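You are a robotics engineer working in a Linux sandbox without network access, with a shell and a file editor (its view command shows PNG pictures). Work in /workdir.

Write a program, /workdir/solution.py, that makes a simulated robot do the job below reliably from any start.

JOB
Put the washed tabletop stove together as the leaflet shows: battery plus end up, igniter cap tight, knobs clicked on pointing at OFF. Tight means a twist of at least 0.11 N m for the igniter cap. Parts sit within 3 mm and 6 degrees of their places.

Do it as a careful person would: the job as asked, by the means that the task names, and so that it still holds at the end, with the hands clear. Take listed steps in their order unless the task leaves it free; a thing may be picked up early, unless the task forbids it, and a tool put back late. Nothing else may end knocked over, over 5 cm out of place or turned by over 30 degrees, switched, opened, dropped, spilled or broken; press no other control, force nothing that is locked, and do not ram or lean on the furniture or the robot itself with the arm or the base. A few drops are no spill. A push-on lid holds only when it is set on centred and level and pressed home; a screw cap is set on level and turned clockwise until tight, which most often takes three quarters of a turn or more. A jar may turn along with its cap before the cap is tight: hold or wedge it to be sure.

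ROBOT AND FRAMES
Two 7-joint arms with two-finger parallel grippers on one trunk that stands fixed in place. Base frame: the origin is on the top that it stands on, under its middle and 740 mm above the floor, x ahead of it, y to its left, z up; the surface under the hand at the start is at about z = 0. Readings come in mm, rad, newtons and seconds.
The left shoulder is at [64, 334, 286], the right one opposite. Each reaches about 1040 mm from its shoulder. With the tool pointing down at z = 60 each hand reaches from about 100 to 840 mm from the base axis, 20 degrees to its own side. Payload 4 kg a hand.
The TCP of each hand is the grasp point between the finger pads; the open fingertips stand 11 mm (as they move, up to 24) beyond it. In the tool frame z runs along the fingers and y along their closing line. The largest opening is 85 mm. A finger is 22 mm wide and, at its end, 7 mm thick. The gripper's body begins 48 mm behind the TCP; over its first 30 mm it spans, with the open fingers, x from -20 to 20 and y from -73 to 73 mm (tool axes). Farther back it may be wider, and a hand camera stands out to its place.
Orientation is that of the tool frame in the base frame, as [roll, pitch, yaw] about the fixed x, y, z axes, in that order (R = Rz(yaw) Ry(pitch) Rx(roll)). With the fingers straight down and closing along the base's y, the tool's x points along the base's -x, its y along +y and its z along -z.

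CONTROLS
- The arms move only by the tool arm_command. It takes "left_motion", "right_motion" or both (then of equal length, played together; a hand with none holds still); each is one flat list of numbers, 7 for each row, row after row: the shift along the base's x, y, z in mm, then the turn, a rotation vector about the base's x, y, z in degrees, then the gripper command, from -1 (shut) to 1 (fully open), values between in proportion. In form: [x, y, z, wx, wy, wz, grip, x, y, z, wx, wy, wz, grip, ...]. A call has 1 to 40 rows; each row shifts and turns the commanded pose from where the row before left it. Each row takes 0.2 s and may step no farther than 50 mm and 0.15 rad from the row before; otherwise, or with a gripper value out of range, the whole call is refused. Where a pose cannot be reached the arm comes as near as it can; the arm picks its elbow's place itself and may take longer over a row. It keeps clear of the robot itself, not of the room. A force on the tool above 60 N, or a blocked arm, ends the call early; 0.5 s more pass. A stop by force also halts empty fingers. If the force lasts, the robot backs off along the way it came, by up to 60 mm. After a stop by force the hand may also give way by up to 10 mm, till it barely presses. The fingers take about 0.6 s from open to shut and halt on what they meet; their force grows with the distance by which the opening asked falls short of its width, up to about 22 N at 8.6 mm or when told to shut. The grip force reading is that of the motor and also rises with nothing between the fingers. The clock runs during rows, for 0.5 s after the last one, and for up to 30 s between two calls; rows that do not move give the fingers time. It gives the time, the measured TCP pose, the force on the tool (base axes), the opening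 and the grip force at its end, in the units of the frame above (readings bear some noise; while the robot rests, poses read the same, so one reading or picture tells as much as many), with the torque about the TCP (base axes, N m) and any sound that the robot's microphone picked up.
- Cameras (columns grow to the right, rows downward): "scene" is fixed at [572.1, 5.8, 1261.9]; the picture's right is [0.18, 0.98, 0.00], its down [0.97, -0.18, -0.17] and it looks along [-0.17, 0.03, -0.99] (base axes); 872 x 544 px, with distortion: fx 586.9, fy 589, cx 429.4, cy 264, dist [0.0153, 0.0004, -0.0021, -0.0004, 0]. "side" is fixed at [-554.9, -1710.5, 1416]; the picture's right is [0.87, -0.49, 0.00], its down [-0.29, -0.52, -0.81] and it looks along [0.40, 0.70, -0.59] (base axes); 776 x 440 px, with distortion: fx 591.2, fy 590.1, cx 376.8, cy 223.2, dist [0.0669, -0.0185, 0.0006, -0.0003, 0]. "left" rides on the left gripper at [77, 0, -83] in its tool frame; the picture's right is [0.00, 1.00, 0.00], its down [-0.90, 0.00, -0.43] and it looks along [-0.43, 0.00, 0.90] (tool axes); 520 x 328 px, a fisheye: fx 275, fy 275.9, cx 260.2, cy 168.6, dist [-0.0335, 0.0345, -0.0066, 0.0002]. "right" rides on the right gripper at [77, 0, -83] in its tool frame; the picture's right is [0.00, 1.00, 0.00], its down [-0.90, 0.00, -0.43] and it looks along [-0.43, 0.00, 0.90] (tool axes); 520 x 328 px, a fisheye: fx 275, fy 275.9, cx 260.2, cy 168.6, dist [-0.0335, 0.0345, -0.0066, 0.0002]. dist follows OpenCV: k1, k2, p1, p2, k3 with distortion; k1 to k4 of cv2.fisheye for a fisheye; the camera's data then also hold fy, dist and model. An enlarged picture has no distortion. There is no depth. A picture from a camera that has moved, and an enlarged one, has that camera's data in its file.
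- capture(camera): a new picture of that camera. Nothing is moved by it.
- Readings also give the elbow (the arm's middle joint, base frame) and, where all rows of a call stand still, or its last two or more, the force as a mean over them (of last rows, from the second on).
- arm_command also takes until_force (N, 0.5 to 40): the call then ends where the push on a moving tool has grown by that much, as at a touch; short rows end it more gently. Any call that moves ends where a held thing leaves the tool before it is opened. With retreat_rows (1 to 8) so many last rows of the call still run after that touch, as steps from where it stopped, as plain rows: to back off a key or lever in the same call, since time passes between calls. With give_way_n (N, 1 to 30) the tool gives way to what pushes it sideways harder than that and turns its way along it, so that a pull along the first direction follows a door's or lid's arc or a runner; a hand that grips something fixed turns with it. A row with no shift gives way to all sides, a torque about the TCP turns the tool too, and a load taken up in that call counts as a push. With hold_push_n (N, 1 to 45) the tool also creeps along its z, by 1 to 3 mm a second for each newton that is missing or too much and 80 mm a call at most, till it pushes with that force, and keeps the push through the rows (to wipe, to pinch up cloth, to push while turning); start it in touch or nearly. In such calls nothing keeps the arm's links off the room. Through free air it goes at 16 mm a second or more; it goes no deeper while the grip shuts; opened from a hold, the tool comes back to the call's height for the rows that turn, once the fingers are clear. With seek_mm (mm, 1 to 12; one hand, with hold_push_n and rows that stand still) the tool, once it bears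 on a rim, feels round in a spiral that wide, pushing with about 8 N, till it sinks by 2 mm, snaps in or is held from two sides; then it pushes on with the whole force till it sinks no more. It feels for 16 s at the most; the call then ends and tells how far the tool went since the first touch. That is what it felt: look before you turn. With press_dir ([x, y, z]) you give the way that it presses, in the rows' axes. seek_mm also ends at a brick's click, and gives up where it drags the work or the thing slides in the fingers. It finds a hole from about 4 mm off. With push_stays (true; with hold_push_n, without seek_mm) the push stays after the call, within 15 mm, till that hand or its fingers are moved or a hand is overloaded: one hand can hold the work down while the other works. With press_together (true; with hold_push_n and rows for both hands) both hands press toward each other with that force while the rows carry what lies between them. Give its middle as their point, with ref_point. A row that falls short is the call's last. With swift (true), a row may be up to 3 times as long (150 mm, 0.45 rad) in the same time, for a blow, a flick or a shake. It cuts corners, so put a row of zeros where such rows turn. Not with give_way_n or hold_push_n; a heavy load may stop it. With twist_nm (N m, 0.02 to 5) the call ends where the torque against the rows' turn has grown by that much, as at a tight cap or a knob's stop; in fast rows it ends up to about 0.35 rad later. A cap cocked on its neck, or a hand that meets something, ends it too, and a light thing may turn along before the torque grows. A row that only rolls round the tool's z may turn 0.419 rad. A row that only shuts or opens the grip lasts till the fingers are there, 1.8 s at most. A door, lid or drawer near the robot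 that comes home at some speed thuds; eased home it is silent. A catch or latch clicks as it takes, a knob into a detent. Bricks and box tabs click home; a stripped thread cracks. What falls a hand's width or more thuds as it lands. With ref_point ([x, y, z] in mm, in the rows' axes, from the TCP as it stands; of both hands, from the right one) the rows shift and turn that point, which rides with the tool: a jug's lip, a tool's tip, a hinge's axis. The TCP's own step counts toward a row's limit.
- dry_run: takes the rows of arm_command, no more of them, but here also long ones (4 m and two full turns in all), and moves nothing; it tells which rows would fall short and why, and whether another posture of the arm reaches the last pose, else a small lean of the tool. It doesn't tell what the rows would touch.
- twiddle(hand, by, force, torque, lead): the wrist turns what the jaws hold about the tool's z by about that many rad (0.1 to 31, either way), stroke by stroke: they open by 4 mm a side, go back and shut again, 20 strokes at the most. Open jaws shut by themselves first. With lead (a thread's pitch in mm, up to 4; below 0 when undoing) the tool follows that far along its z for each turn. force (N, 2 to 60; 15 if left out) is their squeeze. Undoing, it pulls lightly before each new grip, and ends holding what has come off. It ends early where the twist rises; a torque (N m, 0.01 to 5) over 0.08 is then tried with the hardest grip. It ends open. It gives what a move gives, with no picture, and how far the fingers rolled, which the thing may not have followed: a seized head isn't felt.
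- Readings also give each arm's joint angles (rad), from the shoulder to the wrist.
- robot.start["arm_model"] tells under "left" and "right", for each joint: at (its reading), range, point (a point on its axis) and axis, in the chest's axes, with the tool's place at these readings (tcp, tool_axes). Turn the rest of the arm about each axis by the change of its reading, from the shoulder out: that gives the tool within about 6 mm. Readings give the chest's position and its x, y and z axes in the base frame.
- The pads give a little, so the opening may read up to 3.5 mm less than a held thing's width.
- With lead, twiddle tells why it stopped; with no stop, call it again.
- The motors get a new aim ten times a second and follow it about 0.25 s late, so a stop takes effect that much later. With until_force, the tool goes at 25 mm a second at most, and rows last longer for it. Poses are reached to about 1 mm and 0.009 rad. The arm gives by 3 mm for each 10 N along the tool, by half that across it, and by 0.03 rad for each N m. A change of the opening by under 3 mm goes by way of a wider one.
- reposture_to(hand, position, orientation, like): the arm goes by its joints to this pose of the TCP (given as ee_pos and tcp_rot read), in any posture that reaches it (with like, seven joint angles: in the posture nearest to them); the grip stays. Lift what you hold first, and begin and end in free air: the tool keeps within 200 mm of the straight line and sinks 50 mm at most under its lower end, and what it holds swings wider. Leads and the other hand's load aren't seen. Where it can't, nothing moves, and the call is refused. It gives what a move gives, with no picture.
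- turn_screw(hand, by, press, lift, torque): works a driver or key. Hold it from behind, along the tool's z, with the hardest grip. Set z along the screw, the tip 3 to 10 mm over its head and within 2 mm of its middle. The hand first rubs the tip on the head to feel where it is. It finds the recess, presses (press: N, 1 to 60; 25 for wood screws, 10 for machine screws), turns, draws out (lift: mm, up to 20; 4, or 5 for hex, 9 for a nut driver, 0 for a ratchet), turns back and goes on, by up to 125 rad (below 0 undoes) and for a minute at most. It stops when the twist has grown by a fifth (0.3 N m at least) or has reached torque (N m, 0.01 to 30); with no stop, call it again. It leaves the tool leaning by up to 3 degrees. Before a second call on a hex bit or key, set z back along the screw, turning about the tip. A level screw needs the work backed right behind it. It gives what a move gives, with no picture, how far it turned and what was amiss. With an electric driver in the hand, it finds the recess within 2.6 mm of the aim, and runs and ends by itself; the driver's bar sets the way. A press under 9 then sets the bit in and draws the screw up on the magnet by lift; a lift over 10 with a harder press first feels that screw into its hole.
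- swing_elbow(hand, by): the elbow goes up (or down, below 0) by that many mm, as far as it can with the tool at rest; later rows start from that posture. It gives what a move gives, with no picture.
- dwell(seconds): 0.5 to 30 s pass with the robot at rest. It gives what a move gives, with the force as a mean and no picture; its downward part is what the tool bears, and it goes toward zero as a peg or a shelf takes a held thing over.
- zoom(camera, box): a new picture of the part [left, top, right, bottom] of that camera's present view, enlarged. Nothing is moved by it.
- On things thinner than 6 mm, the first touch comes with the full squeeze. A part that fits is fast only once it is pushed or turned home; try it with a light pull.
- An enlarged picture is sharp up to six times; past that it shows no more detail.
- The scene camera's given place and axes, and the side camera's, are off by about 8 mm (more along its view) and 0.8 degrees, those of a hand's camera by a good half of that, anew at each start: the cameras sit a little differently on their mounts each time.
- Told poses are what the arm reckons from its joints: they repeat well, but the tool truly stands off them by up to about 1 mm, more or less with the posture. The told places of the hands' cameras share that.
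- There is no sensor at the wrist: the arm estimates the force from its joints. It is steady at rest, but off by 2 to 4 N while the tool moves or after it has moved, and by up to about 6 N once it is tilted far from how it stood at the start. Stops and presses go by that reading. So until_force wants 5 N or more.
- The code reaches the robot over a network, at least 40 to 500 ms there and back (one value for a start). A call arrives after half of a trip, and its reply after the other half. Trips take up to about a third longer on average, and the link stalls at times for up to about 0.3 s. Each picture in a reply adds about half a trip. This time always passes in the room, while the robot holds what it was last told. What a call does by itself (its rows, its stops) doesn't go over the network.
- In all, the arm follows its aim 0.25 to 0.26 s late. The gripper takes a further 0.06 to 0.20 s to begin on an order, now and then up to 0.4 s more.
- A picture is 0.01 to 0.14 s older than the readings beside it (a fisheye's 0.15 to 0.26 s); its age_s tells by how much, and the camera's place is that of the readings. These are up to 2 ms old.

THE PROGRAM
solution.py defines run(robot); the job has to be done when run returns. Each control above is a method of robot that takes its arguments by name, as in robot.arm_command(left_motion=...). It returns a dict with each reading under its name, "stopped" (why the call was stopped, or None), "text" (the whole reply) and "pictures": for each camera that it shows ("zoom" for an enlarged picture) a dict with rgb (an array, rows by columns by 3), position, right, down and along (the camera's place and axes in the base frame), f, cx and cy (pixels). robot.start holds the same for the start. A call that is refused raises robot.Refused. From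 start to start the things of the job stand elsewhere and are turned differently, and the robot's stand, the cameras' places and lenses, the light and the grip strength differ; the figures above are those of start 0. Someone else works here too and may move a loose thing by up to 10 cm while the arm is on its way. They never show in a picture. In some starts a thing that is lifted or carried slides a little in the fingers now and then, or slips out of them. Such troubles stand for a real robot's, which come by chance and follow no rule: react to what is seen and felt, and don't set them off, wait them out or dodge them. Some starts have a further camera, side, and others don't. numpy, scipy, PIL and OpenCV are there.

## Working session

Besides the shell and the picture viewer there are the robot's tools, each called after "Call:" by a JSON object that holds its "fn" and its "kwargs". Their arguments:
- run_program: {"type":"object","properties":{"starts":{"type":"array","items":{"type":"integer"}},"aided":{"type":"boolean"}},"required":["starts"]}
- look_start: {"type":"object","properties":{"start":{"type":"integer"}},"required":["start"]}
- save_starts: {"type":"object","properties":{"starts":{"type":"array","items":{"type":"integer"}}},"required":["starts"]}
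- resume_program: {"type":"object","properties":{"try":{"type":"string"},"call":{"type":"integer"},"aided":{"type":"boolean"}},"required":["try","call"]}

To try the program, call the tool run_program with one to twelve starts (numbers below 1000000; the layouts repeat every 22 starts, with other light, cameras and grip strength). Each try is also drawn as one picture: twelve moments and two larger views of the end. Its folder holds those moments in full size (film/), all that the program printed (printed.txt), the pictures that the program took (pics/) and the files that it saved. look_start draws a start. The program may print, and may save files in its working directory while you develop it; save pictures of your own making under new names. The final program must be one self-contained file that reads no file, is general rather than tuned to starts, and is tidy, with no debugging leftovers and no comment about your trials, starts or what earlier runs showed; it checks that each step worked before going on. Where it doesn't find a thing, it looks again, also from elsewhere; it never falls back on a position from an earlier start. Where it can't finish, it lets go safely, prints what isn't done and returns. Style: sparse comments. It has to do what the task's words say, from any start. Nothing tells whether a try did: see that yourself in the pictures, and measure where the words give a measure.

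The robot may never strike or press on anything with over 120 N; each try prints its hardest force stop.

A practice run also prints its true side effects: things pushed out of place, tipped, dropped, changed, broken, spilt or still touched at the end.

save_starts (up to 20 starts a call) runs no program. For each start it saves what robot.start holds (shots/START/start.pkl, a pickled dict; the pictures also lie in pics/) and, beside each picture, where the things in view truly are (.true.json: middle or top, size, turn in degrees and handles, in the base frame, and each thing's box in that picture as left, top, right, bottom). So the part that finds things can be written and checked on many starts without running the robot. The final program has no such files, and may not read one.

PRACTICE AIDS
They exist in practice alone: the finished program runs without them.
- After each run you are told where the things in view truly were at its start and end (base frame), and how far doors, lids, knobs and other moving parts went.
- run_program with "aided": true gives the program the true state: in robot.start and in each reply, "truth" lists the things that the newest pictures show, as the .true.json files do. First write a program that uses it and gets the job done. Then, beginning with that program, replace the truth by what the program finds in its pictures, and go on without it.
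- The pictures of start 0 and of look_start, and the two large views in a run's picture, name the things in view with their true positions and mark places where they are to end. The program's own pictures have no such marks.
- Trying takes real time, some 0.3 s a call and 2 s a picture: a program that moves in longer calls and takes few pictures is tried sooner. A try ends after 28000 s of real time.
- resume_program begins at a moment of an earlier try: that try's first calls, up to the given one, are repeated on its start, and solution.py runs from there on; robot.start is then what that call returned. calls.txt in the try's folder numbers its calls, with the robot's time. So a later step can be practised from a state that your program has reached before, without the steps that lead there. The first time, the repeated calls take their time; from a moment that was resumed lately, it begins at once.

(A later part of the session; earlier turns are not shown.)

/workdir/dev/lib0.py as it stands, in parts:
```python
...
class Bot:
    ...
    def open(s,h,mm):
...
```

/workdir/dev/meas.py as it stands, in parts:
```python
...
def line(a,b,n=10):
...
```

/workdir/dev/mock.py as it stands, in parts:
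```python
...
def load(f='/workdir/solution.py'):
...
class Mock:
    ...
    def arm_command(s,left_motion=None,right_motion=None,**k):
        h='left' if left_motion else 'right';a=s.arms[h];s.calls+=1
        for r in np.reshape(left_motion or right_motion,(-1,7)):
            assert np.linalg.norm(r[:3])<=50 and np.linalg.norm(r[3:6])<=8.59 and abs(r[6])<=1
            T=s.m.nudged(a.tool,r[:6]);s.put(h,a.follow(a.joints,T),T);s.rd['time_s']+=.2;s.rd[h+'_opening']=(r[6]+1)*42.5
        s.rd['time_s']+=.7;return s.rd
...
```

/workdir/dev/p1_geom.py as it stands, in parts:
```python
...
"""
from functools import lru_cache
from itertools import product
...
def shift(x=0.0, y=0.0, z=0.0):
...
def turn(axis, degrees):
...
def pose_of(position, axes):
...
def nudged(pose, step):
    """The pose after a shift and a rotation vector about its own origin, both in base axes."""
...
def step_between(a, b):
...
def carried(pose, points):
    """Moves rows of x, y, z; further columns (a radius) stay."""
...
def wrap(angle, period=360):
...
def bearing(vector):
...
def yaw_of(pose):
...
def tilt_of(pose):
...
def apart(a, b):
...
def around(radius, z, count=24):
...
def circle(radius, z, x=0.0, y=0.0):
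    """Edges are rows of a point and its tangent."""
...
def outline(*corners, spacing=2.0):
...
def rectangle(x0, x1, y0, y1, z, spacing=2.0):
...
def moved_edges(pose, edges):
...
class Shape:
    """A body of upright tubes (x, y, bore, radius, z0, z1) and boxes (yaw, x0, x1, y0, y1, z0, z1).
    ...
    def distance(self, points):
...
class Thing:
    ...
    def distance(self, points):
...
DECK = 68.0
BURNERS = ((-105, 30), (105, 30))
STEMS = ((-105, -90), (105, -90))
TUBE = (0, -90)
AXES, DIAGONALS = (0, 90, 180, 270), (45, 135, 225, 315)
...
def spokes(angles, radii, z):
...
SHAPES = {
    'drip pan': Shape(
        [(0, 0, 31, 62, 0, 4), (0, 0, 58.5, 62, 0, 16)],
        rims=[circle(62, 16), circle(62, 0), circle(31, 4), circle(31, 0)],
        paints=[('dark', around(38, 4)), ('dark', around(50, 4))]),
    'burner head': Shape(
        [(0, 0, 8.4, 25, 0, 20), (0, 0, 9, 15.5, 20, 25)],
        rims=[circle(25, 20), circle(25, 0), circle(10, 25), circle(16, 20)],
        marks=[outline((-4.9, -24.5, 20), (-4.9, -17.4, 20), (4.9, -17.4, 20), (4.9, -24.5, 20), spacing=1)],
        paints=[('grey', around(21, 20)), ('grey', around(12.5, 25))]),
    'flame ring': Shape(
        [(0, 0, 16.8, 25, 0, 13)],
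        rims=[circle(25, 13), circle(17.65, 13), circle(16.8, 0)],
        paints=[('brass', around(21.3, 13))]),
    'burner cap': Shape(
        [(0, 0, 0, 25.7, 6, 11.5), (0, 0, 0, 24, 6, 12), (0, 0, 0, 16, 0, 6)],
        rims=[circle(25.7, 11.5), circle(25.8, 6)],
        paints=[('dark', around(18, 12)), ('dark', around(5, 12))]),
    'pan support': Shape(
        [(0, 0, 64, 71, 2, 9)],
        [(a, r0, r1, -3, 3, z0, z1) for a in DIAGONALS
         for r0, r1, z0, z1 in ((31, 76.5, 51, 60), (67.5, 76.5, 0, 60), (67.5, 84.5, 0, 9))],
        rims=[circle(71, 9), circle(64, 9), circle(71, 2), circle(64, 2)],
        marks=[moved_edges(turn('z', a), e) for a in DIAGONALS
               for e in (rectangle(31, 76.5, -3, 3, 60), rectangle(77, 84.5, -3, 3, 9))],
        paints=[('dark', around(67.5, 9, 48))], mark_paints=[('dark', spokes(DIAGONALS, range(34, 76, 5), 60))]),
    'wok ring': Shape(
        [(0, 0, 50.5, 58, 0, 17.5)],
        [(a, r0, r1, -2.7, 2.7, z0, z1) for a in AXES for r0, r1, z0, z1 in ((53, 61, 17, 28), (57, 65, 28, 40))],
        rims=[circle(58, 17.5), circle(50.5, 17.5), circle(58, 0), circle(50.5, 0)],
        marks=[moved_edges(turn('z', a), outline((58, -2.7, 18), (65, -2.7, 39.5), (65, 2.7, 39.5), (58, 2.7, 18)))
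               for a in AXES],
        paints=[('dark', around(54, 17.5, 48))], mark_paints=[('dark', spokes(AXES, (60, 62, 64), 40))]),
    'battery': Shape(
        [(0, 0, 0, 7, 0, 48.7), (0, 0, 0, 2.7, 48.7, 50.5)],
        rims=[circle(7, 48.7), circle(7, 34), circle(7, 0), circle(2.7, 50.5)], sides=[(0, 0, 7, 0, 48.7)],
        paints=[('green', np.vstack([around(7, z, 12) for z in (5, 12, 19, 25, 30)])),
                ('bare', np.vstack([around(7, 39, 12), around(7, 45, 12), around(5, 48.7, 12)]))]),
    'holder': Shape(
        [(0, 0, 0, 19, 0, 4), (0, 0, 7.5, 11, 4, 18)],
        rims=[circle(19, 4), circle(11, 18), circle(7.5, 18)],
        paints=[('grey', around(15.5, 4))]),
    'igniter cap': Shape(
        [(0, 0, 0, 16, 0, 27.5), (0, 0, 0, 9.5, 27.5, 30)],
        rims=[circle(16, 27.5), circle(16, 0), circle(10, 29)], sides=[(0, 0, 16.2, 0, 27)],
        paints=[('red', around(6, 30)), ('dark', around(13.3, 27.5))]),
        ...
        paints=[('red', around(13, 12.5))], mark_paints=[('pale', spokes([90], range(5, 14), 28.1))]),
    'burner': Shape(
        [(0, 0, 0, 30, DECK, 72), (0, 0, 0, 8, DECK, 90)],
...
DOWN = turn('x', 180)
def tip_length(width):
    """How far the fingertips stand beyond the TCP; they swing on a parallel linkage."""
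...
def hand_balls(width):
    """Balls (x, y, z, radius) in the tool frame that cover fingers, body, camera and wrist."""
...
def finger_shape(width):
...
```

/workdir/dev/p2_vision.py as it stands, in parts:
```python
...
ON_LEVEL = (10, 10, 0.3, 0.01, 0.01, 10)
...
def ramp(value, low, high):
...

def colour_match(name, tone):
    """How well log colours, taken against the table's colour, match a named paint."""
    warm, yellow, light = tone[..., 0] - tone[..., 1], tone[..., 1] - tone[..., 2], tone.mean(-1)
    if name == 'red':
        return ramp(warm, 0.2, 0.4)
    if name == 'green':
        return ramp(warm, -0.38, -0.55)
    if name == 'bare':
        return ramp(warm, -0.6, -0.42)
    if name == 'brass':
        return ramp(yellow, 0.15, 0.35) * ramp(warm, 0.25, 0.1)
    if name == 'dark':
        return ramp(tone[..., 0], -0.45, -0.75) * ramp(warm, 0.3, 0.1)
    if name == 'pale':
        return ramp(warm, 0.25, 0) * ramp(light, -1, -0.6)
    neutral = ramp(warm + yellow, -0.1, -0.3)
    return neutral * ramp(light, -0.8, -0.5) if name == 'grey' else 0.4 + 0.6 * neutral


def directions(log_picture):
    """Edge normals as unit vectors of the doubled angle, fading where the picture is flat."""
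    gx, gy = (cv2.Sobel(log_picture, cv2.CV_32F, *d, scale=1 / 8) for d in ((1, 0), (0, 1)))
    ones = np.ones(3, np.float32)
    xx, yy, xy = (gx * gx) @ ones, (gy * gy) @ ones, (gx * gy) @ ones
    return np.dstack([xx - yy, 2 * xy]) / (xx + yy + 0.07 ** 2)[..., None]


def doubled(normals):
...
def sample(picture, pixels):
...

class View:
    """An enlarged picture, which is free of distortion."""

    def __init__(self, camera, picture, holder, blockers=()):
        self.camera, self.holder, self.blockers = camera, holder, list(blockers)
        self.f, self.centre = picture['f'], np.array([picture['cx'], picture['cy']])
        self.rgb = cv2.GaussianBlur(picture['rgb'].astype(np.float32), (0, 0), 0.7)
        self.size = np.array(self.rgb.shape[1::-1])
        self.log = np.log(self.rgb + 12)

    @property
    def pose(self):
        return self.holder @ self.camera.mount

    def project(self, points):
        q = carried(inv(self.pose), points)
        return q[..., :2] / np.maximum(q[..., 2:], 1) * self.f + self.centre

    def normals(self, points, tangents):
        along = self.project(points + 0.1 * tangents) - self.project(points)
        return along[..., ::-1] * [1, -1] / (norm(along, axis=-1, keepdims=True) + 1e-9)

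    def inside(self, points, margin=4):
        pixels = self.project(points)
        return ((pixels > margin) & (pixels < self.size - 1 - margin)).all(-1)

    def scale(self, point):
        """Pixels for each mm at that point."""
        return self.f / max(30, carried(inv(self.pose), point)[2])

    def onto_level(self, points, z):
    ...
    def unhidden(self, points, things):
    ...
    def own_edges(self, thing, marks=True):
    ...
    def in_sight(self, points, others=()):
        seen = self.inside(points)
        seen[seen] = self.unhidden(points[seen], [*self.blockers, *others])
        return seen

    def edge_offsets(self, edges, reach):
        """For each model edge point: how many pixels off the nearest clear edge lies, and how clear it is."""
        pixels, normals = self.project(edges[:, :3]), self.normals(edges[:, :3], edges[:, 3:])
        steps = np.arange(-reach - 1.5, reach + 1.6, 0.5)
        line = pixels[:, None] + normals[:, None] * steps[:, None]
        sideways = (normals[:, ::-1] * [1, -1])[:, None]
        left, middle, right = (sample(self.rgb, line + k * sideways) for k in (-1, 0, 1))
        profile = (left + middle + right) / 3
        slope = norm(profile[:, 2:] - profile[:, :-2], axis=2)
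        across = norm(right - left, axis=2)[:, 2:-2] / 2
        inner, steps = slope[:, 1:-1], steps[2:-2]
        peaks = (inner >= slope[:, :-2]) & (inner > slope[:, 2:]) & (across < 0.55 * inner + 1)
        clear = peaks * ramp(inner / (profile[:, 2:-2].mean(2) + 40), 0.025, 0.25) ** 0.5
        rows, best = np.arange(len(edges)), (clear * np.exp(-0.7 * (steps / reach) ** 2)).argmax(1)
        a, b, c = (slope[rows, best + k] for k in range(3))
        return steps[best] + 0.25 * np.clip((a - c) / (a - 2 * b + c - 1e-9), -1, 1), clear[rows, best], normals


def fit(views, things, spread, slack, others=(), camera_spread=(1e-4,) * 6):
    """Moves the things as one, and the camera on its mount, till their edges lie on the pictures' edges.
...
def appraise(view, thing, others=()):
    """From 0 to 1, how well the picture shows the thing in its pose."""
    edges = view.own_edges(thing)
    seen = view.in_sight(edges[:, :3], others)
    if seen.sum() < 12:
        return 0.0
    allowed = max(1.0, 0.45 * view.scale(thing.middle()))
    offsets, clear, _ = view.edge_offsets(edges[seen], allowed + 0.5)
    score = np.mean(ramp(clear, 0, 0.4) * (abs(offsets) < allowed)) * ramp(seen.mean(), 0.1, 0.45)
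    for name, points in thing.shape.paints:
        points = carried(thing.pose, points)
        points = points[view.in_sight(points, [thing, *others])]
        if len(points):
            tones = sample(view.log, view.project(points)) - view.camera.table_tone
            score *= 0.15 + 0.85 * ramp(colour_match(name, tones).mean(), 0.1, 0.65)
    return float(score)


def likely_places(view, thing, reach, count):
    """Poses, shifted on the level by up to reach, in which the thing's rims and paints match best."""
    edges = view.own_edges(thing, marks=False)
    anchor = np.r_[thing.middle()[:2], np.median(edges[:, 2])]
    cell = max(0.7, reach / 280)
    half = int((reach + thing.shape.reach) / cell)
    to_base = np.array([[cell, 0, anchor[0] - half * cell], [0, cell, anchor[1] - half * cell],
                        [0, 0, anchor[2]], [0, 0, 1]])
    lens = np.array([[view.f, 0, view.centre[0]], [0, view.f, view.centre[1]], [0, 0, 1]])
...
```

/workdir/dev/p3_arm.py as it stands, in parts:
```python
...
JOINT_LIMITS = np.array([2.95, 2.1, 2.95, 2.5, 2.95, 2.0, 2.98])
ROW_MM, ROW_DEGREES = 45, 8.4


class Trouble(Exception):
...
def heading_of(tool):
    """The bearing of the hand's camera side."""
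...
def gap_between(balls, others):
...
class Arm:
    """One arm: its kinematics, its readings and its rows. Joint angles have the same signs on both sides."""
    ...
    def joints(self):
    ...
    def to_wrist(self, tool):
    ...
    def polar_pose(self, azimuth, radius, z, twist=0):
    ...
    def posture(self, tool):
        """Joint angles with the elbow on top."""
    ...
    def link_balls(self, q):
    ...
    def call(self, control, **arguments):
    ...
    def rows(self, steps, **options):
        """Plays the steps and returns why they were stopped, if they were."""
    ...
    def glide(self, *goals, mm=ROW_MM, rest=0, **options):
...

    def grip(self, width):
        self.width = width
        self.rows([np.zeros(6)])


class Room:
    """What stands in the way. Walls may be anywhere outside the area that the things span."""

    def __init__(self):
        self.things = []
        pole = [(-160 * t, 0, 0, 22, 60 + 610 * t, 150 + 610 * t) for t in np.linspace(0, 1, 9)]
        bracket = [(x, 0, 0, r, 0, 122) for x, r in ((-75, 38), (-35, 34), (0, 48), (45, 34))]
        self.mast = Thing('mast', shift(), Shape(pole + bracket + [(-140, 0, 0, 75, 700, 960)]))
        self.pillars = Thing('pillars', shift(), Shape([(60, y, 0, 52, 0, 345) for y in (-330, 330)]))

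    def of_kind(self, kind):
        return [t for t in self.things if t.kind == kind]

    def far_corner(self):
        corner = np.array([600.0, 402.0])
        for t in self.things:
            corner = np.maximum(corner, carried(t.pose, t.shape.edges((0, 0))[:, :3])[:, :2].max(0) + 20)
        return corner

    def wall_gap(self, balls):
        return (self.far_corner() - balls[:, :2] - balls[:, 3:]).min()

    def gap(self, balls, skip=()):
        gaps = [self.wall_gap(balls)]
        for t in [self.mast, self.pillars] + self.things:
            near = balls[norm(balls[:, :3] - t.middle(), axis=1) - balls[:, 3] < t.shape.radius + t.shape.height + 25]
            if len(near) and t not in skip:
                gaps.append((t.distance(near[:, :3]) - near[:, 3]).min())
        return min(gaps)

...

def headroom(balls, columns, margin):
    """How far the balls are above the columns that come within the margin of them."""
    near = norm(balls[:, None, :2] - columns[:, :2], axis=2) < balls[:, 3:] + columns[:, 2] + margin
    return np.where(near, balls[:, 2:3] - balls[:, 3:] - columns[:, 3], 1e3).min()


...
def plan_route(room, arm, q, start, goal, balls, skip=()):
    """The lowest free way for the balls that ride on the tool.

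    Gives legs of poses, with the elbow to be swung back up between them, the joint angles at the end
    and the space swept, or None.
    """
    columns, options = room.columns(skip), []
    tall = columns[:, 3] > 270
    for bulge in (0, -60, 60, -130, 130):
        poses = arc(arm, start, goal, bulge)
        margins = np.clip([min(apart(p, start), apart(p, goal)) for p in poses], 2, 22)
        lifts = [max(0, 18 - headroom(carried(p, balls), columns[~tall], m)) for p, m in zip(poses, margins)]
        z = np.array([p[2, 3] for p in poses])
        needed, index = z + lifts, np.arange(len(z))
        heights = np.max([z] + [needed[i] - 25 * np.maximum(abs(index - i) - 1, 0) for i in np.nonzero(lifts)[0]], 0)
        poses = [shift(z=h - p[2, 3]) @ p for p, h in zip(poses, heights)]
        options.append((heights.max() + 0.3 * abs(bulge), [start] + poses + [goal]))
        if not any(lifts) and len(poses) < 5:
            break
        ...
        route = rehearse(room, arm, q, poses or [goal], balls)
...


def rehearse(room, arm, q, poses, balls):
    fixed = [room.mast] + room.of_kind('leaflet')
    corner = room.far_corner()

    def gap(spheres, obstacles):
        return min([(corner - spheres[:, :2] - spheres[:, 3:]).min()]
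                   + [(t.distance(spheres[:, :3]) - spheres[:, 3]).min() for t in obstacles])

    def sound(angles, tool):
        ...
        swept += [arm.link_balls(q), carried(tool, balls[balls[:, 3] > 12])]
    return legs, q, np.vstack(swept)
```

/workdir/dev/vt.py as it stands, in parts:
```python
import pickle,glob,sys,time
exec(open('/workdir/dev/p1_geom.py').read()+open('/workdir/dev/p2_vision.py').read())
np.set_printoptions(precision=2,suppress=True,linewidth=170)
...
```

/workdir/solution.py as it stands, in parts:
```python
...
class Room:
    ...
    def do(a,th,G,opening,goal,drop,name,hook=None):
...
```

View /workdir/pics/m.png

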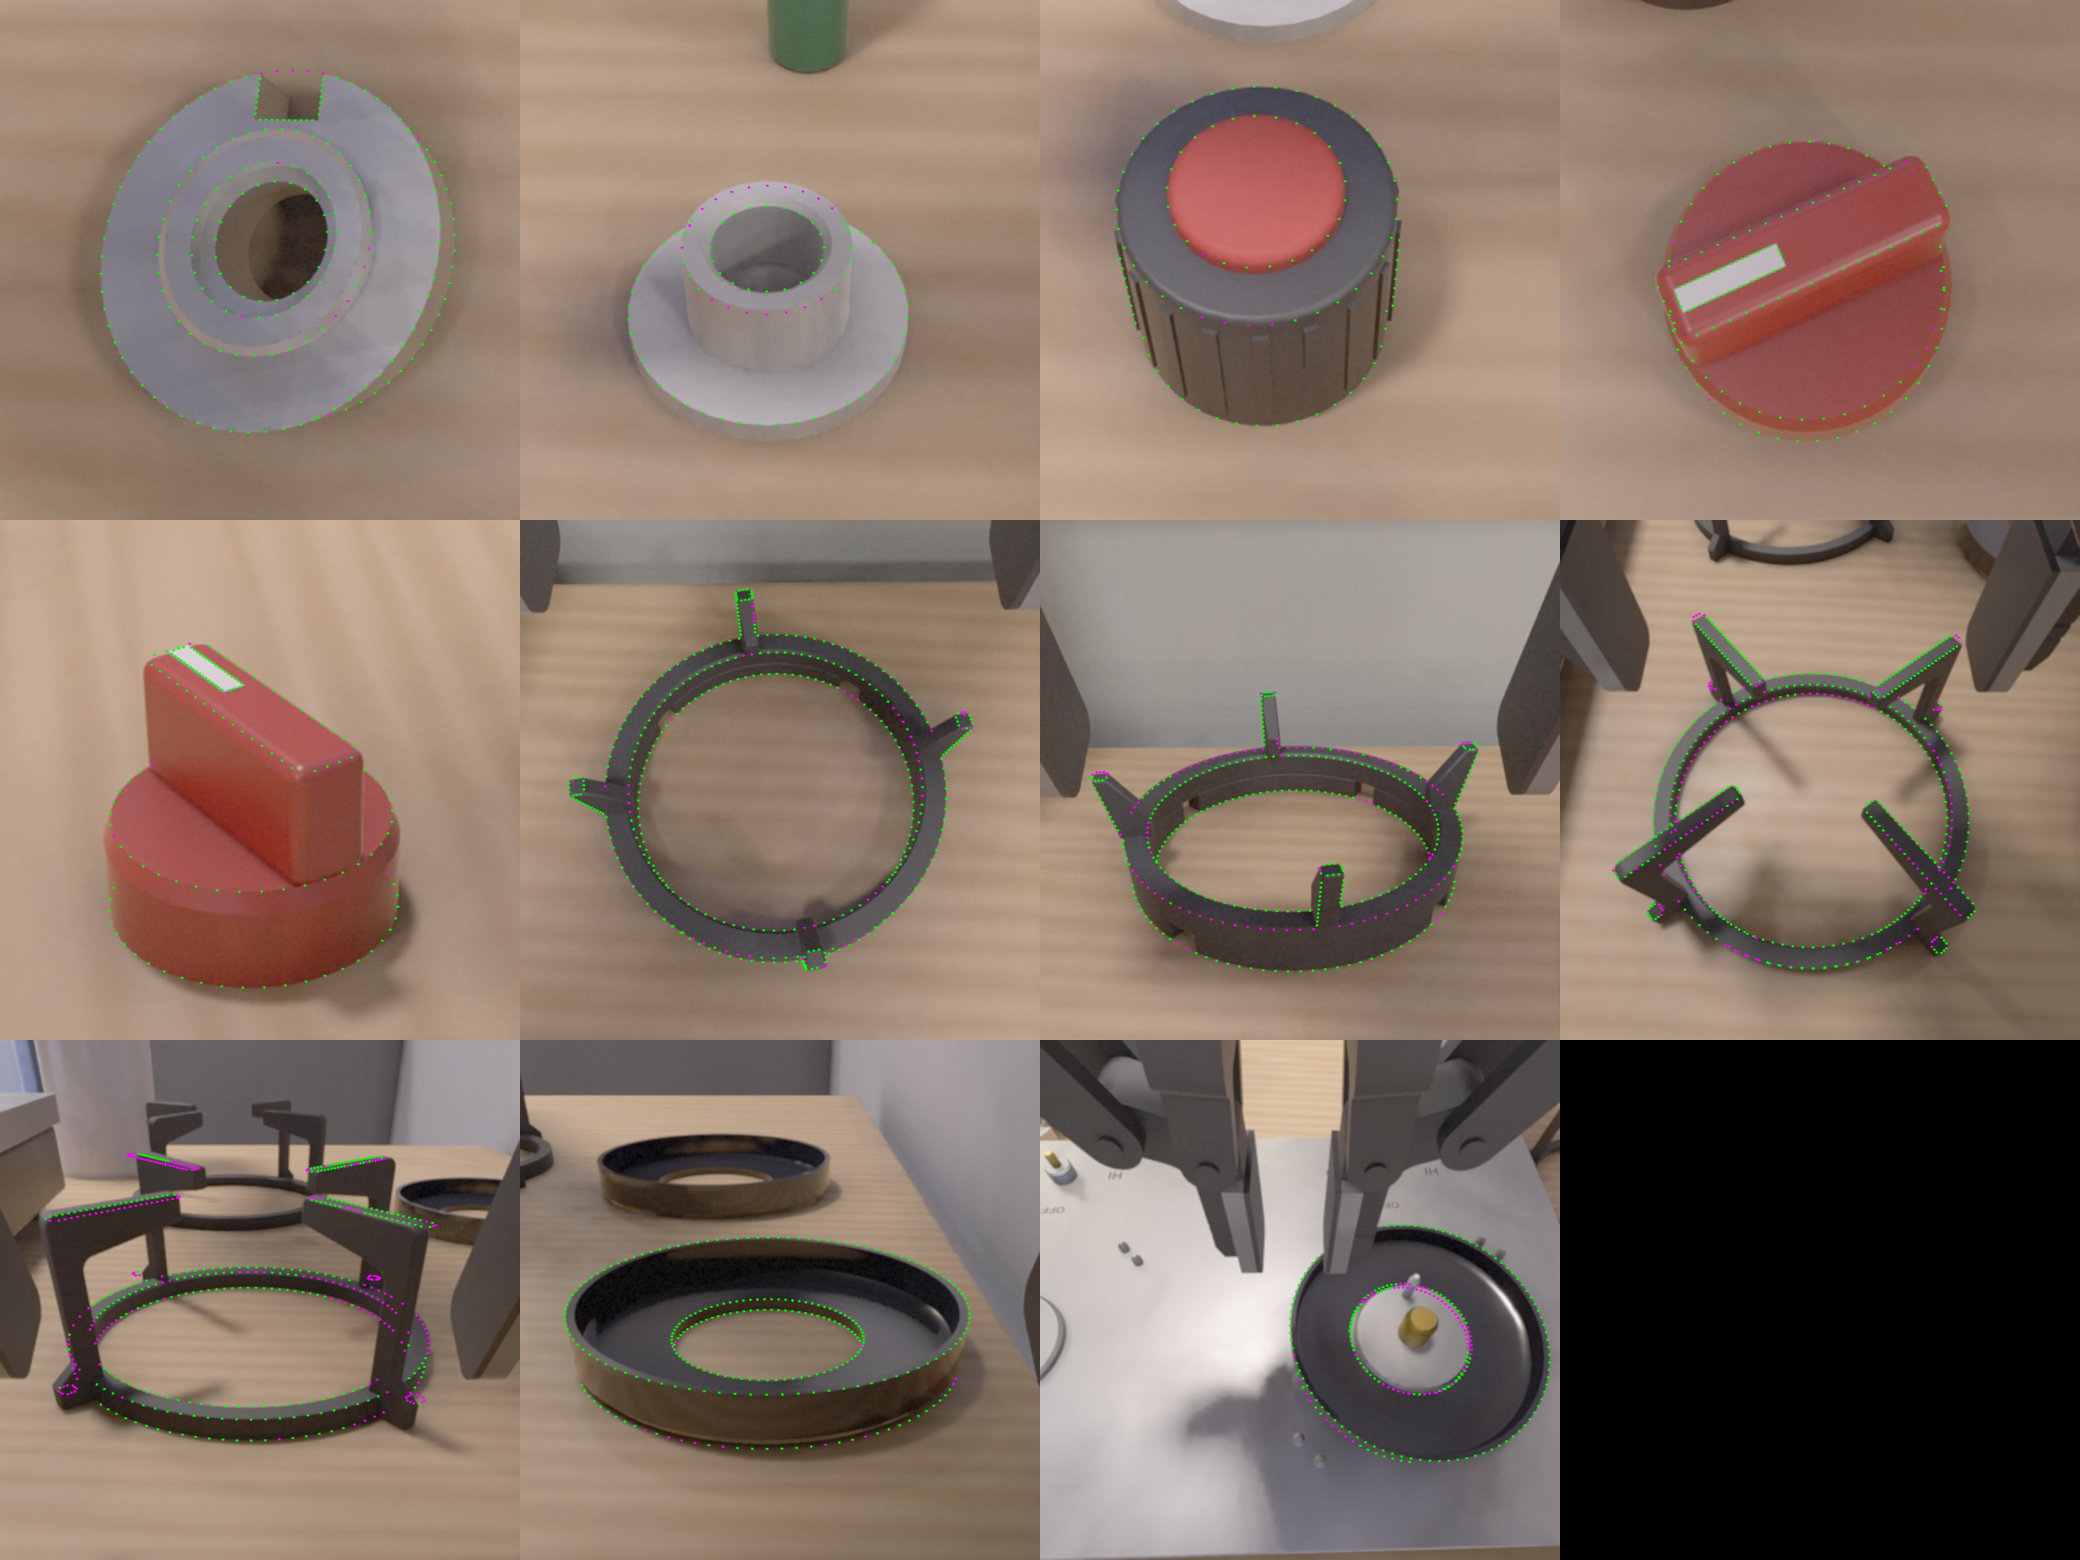

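```bash
cd /workdir; python3 - <<'E'
s=open('dev/p1_geom.py').read()
a=s.index("    'burner head': Shape("); b=s.index("    'burner': Shape(")
s=s[:a]+'''    'burner head': Shape(
        [(0, 0, 8.6, 25.9, 0, 20.3), (0, 0, 10.8, 15.9, 20.3, 25)],
        rims=[circle(25.9, 20.3), circle(25.9, 0), circle(10.85, 25), circle(15.9, 25), circle(8.6, 20.6)],
        marks=[outline((-5.1, -25.4, 20.3), (-5.1, -18, 20.3), (5.1, -18, 20.3), (5.1, -25.4, 20.3), spacing=1)],
        paints=[('grey', around(22, 20.3)), ('grey', around(13, 25))]),
    'flame ring': Shape(
        [(0, 0, 17, 25, 0, 13)],
        rims=[circle(25, 13), circle(25, 0), circle(17.65, 13), circle(17, 0)],
        paints=[('brass', around(21.3, 13))]),
    'burner cap': Shape(
        [(0, 0, 0, 25.8, 6.3, 11.5), (0, 0, 0, 24, 6.3, 12), (0, 0, 0, 16, 0, 6.3)],
        rims=[circle(25.8, 11.3), circle(25.7, 6.3)],
        paints=[('glossy', np.vstack([around(20, 12), around(6, 12)]))]),
    'pan support': Shape(
        [(0, 0, 63.8, 71.1, 0, 8)],
        [(a, r0, r1, -2.8, 2.8, z0, z1) for a in DIAGONALS
         for r0, r1, z0, z1 in ((30.5, 75.5, 50, 59.6), (67.5, 75.5, 0, 59), (67.5, 84, 0, 8.5))],
        rims=[circle(71.1, 7.8), circle(63.8, 7.8), circle(71.1, 0), circle(63.8, 0)],
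        marks=[moved_edges(turn('z', a), e) for a in DIAGONALS
               for e in (rectangle(30.5, 74.7, -2.7, 2.7, 59.4, spacing=3), rectangle(78, 83.2, -2.7, 2.7, 8.4))],
        paints=[('dark', around(67.5, 8, 48))], mark_paints=[('dark', spokes(DIAGONALS, range(34, 74, 5), 60))]),
    'wok ring': Shape(
        [(0, 0, 52, 60, 0, 17)],
        [(a, r0, r1, -2.9, 2.9, z0, z1) for a in AXES for r0, r1, z0, z1 in ((54, 61, 17, 28), (58, 65, 28, 40))],
        rims=[circle(60.1, 17.1), circle(52, 17.1), circle(60.1, 0), circle(52, 0)],
        marks=[moved_edges(turn('z', a), e) for a in AXES
               for e in (rectangle(61, 65.7, -2.9, 2.9, 40), outline((60, -2.9, 17), (65.7, -2.9, 39.3)),
                         outline((60, 2.9, 17), (65.7, 2.9, 39.3)))],
        paints=[('dark', around(56, 17, 48))], mark_paints=[('dark', spokes(AXES, (62, 63.5, 65), 40))]),
    'battery': Shape(
        [(0, 0, 0, 7, 0, 48.3), (0, 0, 0, 2.6, 48.3, 50)],
        rims=[circle(6.95, 48.3), circle(7, 34), circle(7, 0), circle(2.6, 50)], sides=[(0, 0, 7, 0, 48)],
        paints=[('green', np.vstack([around(7, z, 12) for z in (5, 12, 19, 25, 30)])),
                ('bare', np.vstack([around(7, 39, 12), around(7, 45, 12), around(5, 48.3, 12)]))]),
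    'holder': Shape(
        [(0, 0, 0, 20, 0, 4), (0, 0, 7.7, 11.5, 4, 18)],
        rims=[circle(20, 4), circle(11.5, 18), circle(7.7, 17)],
        paints=[('grey', around(16, 4))]),
    'igniter cap': Shape(
        [(0, 0, 0, 16, 0, 27.5), (0, 0, 0, 10, 27.5, 30)],
        rims=[circle(15.9, 27.4), circle(15.9, 0), circle(10, 29.6)], sides=[(0, 0, 16.45, 3, 24)],
        paints=[('red', around(6, 30)), ('dark', around(13.3, 27.5))]),
    'bezel': Shape(
        [(0, 0, 8.7, 23, 0, 9)],
        rims=[circle(23, 9), circle(9.6, 9)],
        paints=[('mirror', around(16, 9))]),
    'knob': Shape(
        [(0, 0, 0, 18, 0, 12), (0, 0, 0, 17, 12, 13)], [(0, -4.3, 4.3, -16.8, 16.8, 12, 27.7)],
        rims=[circle(17, 12.9), circle(18, 0)], sides=[(0, 0, 18, 0, 11)],
        marks=[rectangle(-1.4, 1.4, 2.9, 15.2, 28.1, spacing=0.8), rectangle(-4.15, 4.15, -16.7, 16.7, 27.5)],
        paints=[('red', around(13, 13))], mark_paints=[('pale', spokes([90], range(5, 14), 28.1))]),
'''+s[b:]
s=s.replace("rims=[circle(62, 16), circle(62, 0),","rims=[circle(62, 16), circle(61.6, 0),").replace("[(0, 0, 31, 62, 0, 4), (0, 0, 58.5, 62, 0, 16)]","[(0, 0, 31, 61.6, 0, 4), (0, 0, 58, 62, 2, 16)]")
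s=s.replace("paints=[('dark', around(38, 4)), ('dark', around(50, 4))]","paints=[('glossy', np.vstack([around(38, 4), around(50, 4)]))]")
open('dev/p1_geom.py','w').write(s)

s=open('dev/p2_vision.py').read()
a=s.index("def colour_match"); b=s.index("def directions")
s=s[:a]+'''def colour_match(name, tone):
    """How well log colours, taken against the colour of the table nearby, match a named paint."""
    red, green, blue = (tone[..., i] for i in range(3))
    warm, yellow = red - green, green - blue
    return {
        'red': lambda: ramp(warm, 0.2, 0.4),
        'green': lambda: ramp(warm, -0.38, -0.55),
        'bare': lambda: ramp(warm, -0.6, -0.42),
        'brass': lambda: ramp(yellow, 0.1, 0.3) * ramp(warm, 0.25, 0.1),
        'dark': lambda: ramp(red, -0.35, -0.65) * ramp(warm + yellow, 0.05, -0.15),
        'glossy': lambda: (0.3 + 0.7 * ramp(red, -0.35, -0.65)) * ramp(warm + yellow, 0.05, -0.15),
        'pale': lambda: ramp(warm, 0.2, -0.05) * ramp(green, -1, -0.6),
        'grey': lambda: ramp(warm + yellow, -0.1, -0.3) * ramp(green, -0.8, -0.5),
        'mirror': lambda: 0.4 + 0.6 * ramp(warm + yellow, -0.1, -0.3),
        'table': lambda: ramp(np.hypot(warm, yellow), 0.24, 0.14),
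    }[name]()


'''+s[b:]
a=s.index("class View"); b=s.index("    @property\n    def pose")
s=s[:a]+'''class View:
    """An enlarged picture, which is free of distortion. Fingers and the balls of arms may hide parts of it."""

    def __init__(self, camera, picture, holder, fingers=(), balls=()):
        self.camera, self.holder, self.fingers, self.balls = camera, holder, list(fingers), balls
        self.f, self.centre = picture['f'], np.array([picture['cx'], picture['cy']])
        self.rgb = cv2.GaussianBlur(picture['rgb'].astype(np.float32), (0, 0), 0.7)
        self.size = np.array(self.rgb.shape[1::-1])
        self.tone = np.log(self.rgb + 12)
        self.tone -= self.table_tones(cv2.resize(self.tone, None, fx=0.2, fy=0.2, interpolation=cv2.INTER_AREA))

    def table_tones(self, tones):
        hue = tones[..., :2] - tones[..., 1:]
        wood = ((hue > [0.14, 0.1]) & (hue < [0.6, 0.7])).all(2)
        if wood.mean() > 0.08:
            self.camera.table_tone = np.median(tones[wood], 0)
        usual = self.camera.table_tone
        weight = (norm(hue - (usual[:2] - usual[1:]), axis=2) < 0.13).astype(np.float32)
        local = (cv2.GaussianBlur((tones - usual) * weight[..., None], (0, 0), 6)
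                 / (cv2.GaussianBlur(weight, (0, 0), 6)[..., None] + 0.02))
        return cv2.resize(usual + local, tuple(self.size.tolist()))

'''+s[b:]
s=s.replace("""        seen = self.inside(points)
        seen[seen] = self.unhidden(points[seen], [*self.blockers, *others])
""","""        seen = self.inside(points) & ~shaded(points, self.pose[:3, 3], self.balls)
        seen[seen] = self.unhidden(points[seen], [*self.fingers, *others])
""")
s=s.replace('''class View:''','''def shaded(points, eye, balls, margin=0):
    """Which points lie behind a ball as seen from eye."""
    balls = np.reshape(balls, (-1, 4))
    rays = (points - eye) / norm(points - eye, axis=1, keepdims=True)
    along = np.maximum(rays @ (balls[:, :3] - eye).T, 0)
    return (((balls[:, :3] - eye) ** 2).sum(1) - along ** 2 < (balls[:, 3] + margin) ** 2).any(1)


class View:''',1)
s=s.replace("""            tones = sample(view.log, view.project(points)) - view.camera.table_tone
            score *= 0.15 + 0.85 * ramp(colour_match(name, tones).mean(), 0.1, 0.65)""","""            score *= 0.15 + 0.85 * ramp(view.shows(name, points), 0.1, 0.65)""")
s=s.replace("""    def edge_offsets(self""","""    def shows(self, paint, points):
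        return colour_match(paint, sample(self.tone, self.project(points))).mean(-1)

    def edge_offsets(self""")
a=s.index("def likely_places")
s=s[:a]+'''class Level:
    """The picture laid flat on a level plane round a point."""

    def __init__(self, view, middle, extent):
        self.view, self.middle = view, middle
        self.cell = max(0.7, extent / 290)
        self.half = int(extent / self.cell)
        to_base = np.array([[self.cell, 0, middle[0] - self.half * self.cell],
                            [0, self.cell, middle[1] - self.half * self.cell], [0, 0, middle[2]], [0, 0, 1]])
        lens = np.array([[view.f, 0, view.centre[0]], [0, view.f, view.centre[1]], [0, 0, 1]])
        smooth = cv2.GaussianBlur(view.tone, (0, 0), 0.5 * self.cell * view.scale(middle))
        self.tone = cv2.warpPerspective(smooth, lens @ inv(view.pose)[:3] @ to_base, (2 * self.half + 1,) * 2,
                                        flags=cv2.INTER_LINEAR | cv2.WARP_INVERSE_MAP)
        self.directions = cv2.split(directions(self.tone))
        self.paint = lru_cache(None)(lambda name: colour_match(name, self.tone))

    def correlate(self, picture, points, weights):
        cells = np.round((self.view.onto_level(points, self.middle[2]) - self.middle)[:, :2] / self.cell).astype(int)
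        size = min(abs(cells).max(), self.half)
        cells = np.clip(cells, -size, size) + size
        kernel = np.zeros((2 * size + 1,) * 2, np.float32)
        np.add.at(kernel, (cells[:, 1], cells[:, 0]), weights / len(points))
        return cv2.filter2D(picture, -1, kernel, borderType=cv2.BORDER_CONSTANT)

    def likely_places(self, thing, reach):
        """Poses, shifted by up to reach, in which the thing's rims and paints match, with how well they do."""
        edges = self.view.own_edges(thing, marks=False)
        along = np.subtract(*(self.view.onto_level(edges[:, :3] + k * edges[:, 3:], self.middle[2]) for k in (0.1, 0)))
        wanted = -doubled(along / (norm(along, axis=1, keepdims=True) + 1e-9))
        match = np.maximum(sum(self.correlate(self.directions[i], edges[:, :3], wanted[:, i]) for i in (0, 1)), 0)
        for name, points in thing.shape.paints:
            points = carried(thing.pose, points)
            points = points[self.view.unhidden(points, [thing])]
            if len(points):
                match *= 0.3 + 0.7 * self.correlate(self.paint(name), points, 1.0)
        match = cv2.GaussianBlur(match, (0, 0), 0.7)
        peaks = np.argwhere((match == cv2.dilate(match, np.ones((9, 9), np.uint8))) & (match > 0.14))
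        offsets = (peaks[:, ::-1] - self.half) * self.cell
        return [(match[tuple(peak)], shift(*offset) @ thing.pose) for peak, offset in zip(peaks, offsets)
                if abs(offset).max() <= reach]


def best_poses(view, poses, edges, paints=(), blur=0.4):
    """The poses sorted by how well these edges and paints show in them; blur is in mm."""
    poses = np.array(poses)

    def placed(points, origin=1):
        return points @ poses[:, :3, :3].transpose(0, 2, 1) + origin * poses[:, None, :3, 3]

    points = placed(edges[:, :3])
    wanted = doubled(view.normals(points, placed(edges[:, 3:], 0)))
    found = cv2.GaussianBlur(directions(view.tone), (0, 0), max(0.3, blur * view.scale(points[0].mean(0))))
    scores = ((sample(found, view.project(points)) * wanted).sum(2) * view.inside(points)).mean(1)
    for name, spots in paints:
        scores += 0.5 * view.shows(name, placed(spots))
    return poses[np.argsort(-scores)]


def find(view, kind, poses, reach, count=1, others=(), spread=ON_LEVEL):
    """Things of that kind near any of these poses, the best first."""
    levels, places, found = {}, [], []
    for guess in (Thing(kind, pose) for pose in poses):
        middle = np.r_[guess.middle()[:2], np.median(view.own_edges(guess, marks=False)[:, 2])]
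        key = tuple(np.round(middle / 12))
        if key not in levels:
            levels[key] = Level(view, middle, reach + guess.shape.reach)
        places += levels[key].likely_places(guess, reach)
    for _, pose in sorted(places, key=lambda place: -place[0])[:count + min(len(poses), 5)]:
        thing = Thing(kind, pose)
        shape = thing.shape
        if len(shape.marks):
            rims_only = Thing(kind, pose, Shape(shape.tubes, rims=[shape.rims]))
            fit([view], [rims_only], spread, 2.5, others)
            turned = [rims_only.pose @ turn('z', a) for a in range(360)]
            thing.pose = best_poses(view, turned, shape.marks, shape.mark_paints)[0]
        fit([view], [thing], spread, 2.5, others)
        thing.score, thing.view = appraise(view, thing, others), view
        found.append(thing)
    return sorted(found, key=lambda t: -t.score)


class Camera:
    """The scene camera, or the one that rides on an arm."""

    def __init__(self, robot, name, arms, arm=None):
        self.robot, self.name, self.arms, self.arm = robot, name, arms, arm
        picture = robot.start['pictures'][name]
        self.f, self.centre = picture['f'], np.array([picture['cx'], picture['cy']])
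        self.size = np.array(picture['rgb'].shape[1::-1])
        axes = Rotation.from_matrix(np.transpose([picture['right'], picture['down'], picture['along']])).as_matrix()
        self.mount = inv(self.holder()) @ pose_of(picture['position'], axes)
        self.table_tone = np.log(np.float32([150, 108, 76]))

    def holder(self):
        return self.arm.tool if self.arm else shift()

    def pixels(self, points, holder=None):
        q = carried(inv((self.holder() if holder is None else holder) @ self.mount), points)
        aside = norm(q[:, :2], axis=1, keepdims=True) + 1e-9
        spread = np.arctan2(aside, q[:, 2:]) if self.arm else aside / np.maximum(q[:, 2:], 1)
        return self.centre + self.f * spread * q[:, :2] / aside

    def look(self, points):
        pixels = self.pixels(points)
        return self.zoom(pixels.min(0), pixels.max(0))

    def zoom(self, low, high):
        limit = self.centre * [0.12, 0] if self.arm else 0
        low = np.clip(low, limit, self.size - limit - 60)
        high = np.clip(high, low + 60, self.size - limit)
        picture = self.robot.zoom(camera=self.name, box=[int(v) for v in (*low, *high)])['pictures']['zoom']
        fingers = [Thing('fingers', self.arm.tool, finger_shape(self.arm.opening))] if self.arm else []
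        balls = np.vstack([arm.balls() for arm in self.arms if arm is not self.arm])
        return View(self, picture, self.holder(), fingers, balls)
'''
open('dev/p2_vision.py','w').write(s)

s=open('dev/p3_arm.py').read()
s=s.replace('''    def grip(self, width):
        self.width = width
        self.rows([np.zeros(6)])
''','''    def grip(self, width):
        self.width = width
        self.rows([np.zeros(6)])

    def reposture(self, tool):
        try:
            return self.call('reposture_to', hand=self.name, position=tool[:3, 3].tolist(),
                             orientation=Rotation.from_matrix(tool[:3, :3]).as_euler('xyz').tolist(),
                             like=(self.posture(tool) * self.signs).tolist())
        except self.robot.Refused as refusal:
            raise Trouble(f'the {self.name} arm cannot change its posture') from refusal
''')
s=s.replace("< t.shape.radius + t.shape.height + 25]","< t.shape.reach + 25]").replace("t.shape.edges((0, 0))","t.shape.edges()")
open('dev/p3_arm.py','w').write(s)
E
cat > dev/p4_scene.py <<'E'


# ---------------------------------------------------------------- getting about and finding things

COUNTS = {'drip pan': 2, 'burner head': 2, 'flame ring': 2, 'burner cap': 2, 'pan support': 2, 'wok ring': 1,
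          'igniter cap': 1, 'bezel': 2, 'knob': 2, 'holder': 1, 'battery': 1}
CELLS = np.array([(x, y, 10.0) for x in range(-30, 700, 35) for y in range(-800, 840, 35)])


def resting_poses(kind):
    if kind != 'battery':
        return [shift()]
    lying = [turn('z', a) @ shift(-25, 0, 7) @ turn('y', 90) for a in range(0, 360, 24)]
    return [shift(), shift(z=50) @ turn('x', 180)] + lying


def surroundings(thing, margin):
    """Points that enclose the thing."""
    shape = thing.shape
    return carried(thing.pose, np.vstack([around(shape.radius + margin, z, 16) for z in (0, shape.height)]
                                         + [[(0, 0, -margin), (0, 0, shape.height + margin)]]))


def clash(a, b):
    """Whether two sightings cannot both be true."""
    if {a.kind, b.kind} == {'battery', 'holder'}:
        return False
    if 'stove' in (a.kind, b.kind):
        return min(a.distance(b.middle()), b.distance(a.middle())) < 0
    return norm(a.middle() - b.middle()) < 0.85 * (a.shape.tubes[0, 3] + b.shape.tubes[0, 3]) + 4


class Workplace:
    def __init__(self, robot):
        self.robot, self.readings, self.room = robot, dict(robot.start), Room()
        self.arms = [Arm(robot, self.readings, name) for name in ('left', 'right')]
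        self.scene = Camera(robot, 'scene', self.arms)
        self.cameras = {arm: Camera(robot, arm.name, self.arms, arm) for arm in self.arms}
        self.unseen = np.ones(len(CELLS), bool)
        self.stove, self.calibrated = None, []

    def follow(self, arm, legs):
        for i, leg in enumerate(legs):
            stopped = (i and arm.reposture(arm.tool)) or (leg and arm.glide(*leg, rest=2))
            if stopped:
                raise Trouble(f'the {arm.name} arm was stopped: {stopped}')

    def route(self, arm, goal, load=None):
        balls = hand_balls(round(max(arm.width, arm.opening)))
        if load:
            balls = np.vstack([balls, load_balls(load.shape, inv(arm.tool) @ load.pose)])
        return plan_route(self.room, arm, arm.joints, arm.tool, goal, balls, [load])

    def travel(self, arm, goal, load=None):
        route = self.route(arm, goal, load)
        if not route:
            raise Trouble(f'the {arm.name} arm finds no free way')
        self.clear_away(self.other(arm), route.swept)
        self.follow(arm, route.legs)

    def other(self, arm):
        return self.arms[arm is self.arms[0]]

    def clear_away(self, arm, space):
        """Parks the arm away from the space that the other one needs."""
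        def room_left(q, tool):
            return gap_between(np.vstack([arm.link_balls(q)[2:], carried(tool, hand_balls(round(arm.width)))]), space)

        now = room_left(arm.joints, arm.tool)
        if now > 45:
            return
        spots = [arm.polar_pose(arm.side * azimuth, radius, z) for azimuth in range(-30, 121, 10)
                 for radius, z in ((300, 170), (450, 200))]
        rated = [(min(room_left(arm.posture(spot), spot), 150) - 0.02 * apart(spot, arm.tool), spot) for spot in spots]
        for gap, spot in sorted(rated, key=lambda pair: -pair[0]):
            route = gap > now + 5 and self.route(arm, spot)
            if route and gap_between(route.swept, self.other(arm).balls()) > min(20, now):
                return self.follow(arm, route.legs)
        if now < 5:
            raise Trouble(f'the {arm.name} arm is in the way')

    def untangle(self):
        """Brings an arm whose shoulder starts bent backwards into the usual posture."""
        for arm in self.arms:
            if arm.joints[1] < 0:
                azimuth = bearing(arm.to_wrist(arm.tool))
                arm.reposture(arm.polar_pose(azimuth, 400, 300, 0.5 * wrap(heading_of(arm.tool) - azimuth)))

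    def missing(self, trust=0.5):
        return [kind for kind, count in COUNTS.items()
                if sum(t.score >= trust for t in self.room.of_kind(kind)) < count]

    def note(self, thing):
        """Adds a sighting, unless better ones speak against it."""
        things = self.room.things
        rivals = [t for t in things if t.kind != 'leaflet' and not t.fitted and clash(t, thing)]
        kin = sorted((t for t in self.room.of_kind(thing.kind) if t not in rivals), key=lambda t: t.score)
        if len(kin) >= COUNTS[thing.kind]:
            rivals.append(kin[0])
        if all(t.score < thing.score for t in rivals):
            things[:] = [t for t in things if t not in rivals] + [thing]

    def take_in(self, view, trust):
        middle = view.onto_level(carried(view.pose, np.r_[(view.size / 2 - view.centre) / view.f, 1]), 0)
        reach = min(430, 0.55 * view.size.max() / view.scale(middle))
        if not self.stove:
            self.find_stove(view, shift(*middle), reach)
        for kind in self.missing(0.7):
            guesses = [shift(*middle) @ pose for pose in resting_poses(kind)]
            for thing in find(view, kind, guesses, reach, COUNTS[kind], self.room.of_kind('stove')):
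                if thing.score >= trust and self.on_table(view, thing):
                    self.note(self.in_holder(view, thing))

    def on_table(self, view, thing):
        ring = around(thing.shape.reach + 6, 0, 36) + thing.middle() * [1, 1, 0]
        ring = ring[view.in_sight(ring, [thing, self.room.mast, self.room.pillars, *self.room.of_kind('stove')])]
        return len(ring) > 5 and view.shows('table', ring) > 0.35

    def in_holder(self, view, thing):
        """A battery that stands in its holder stands a little higher."""
        for holder in self.room.of_kind('holder') if thing.kind == 'battery' else ():
            if abs(thing.pose[2, 2]) > 0.9 and apart(holder.pose, thing.pose) < 8:
                thing.pose = shift(*(view.onto_level(thing.middle(), 29) - thing.middle())) @ thing.pose
                fit([view], [thing], ON_LEVEL, 1, [holder])
                thing.score = appraise(view, thing, [holder])
        return thing

    def find_stove(self, view, near, reach):
        for burner in find(view, 'burner', [near], reach, 2):
            if burner.score > 0.55 and not self.stove:
                wide = view.camera.look(around(300, DECK) + burner.pose[:3, 3])
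                poses = [burner.pose @ turn('z', a) @ shift(-x, -y) for x, y in BURNERS for a in np.arange(0, 360, 0.5)]
                stove = Thing('stove', best_poses(wide, poses, SHAPES['stove'].marks[::2], blur=1)[0])
                fit([wide], [stove], (10, 10, 8, 0.01, 0.01, 5), 5)
                if appraise(wide, stove) > 0.62:
                    stove.score, stove.view, self.stove = 9, wide, stove
                    self.room.things[:] = [t for t in self.room.things if not clash(t, stove)] + [stove]

    def find_leaflet(self):
        """The leaflet leans back behind the stove; if it isn't seen, it may be anywhere there."""
        back = carried(self.stove.pose, self.stove.shape.marks[:, :3])[:, 0].max()
        poses = [shift(back + x, self.stove.pose[1, 3] + y) @ turn('z', yaw) @ turn('y', -60)
                 for x, y, yaw in product(range(0, 140, 5), range(-70, 71, 5), np.arange(-7.5, 8, 1.5))]
        edges = SHAPES['leaflet'].marks
        view = self.scene.look(np.vstack([carried(pose, edges[:, :3]) for pose in poses[::97]]))
        options = [Thing('leaflet', pose) for pose in best_poses(view, poses, edges[::2], blur=2.5)[:40:5]]
        for option in options:
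            fit([view], [option], (10, 10, 2, 0.1, 0.5, 3), 6)
            option.score, option.view = appraise(view, option, [self.stove]), view
        best = max(options, key=lambda option: option.score)
        self.room.things += [best] if best.score > 0.55 else [
            Thing('leaflet', shift(back + x, self.stove.pose[1, 3] + y) @ turn('y', -60))
            for x, y in product((15, 100), (-20, 20))]

    def open_cells(self, balls):
        """The cells of the table that the scene camera sees past the robot."""
        fixed = [(*t[:2], z, t[3]) for t in (*self.room.mast.shape.tubes, *self.room.pillars.shape.tubes)
                 for z in np.arange(t[4] + t[3] / 2, t[5], t[3])]
        pixels = self.scene.pixels(CELLS)
        return (((pixels > 8) & (pixels < self.scene.size - 8)).all(1)
                & ~shaded(CELLS, self.scene.mount[:3, 3], np.vstack([fixed, *balls]), 8))

    def scan(self, done, trust, width=800):
        """Takes enlarged scene pictures of what hasn't been seen yet."""
        pixels, visible = self.scene.pixels(CELLS), self.open_cells([arm.balls() for arm in self.arms])
        per_mm = self.scene.f / self.scene.mount[2, 3]
        half = width / 2 * per_mm * self.scene.size / self.scene.size[0]
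        covers = (abs(pixels[:, None] - pixels) < half - 45 * per_mm).all(2)
        while not done():
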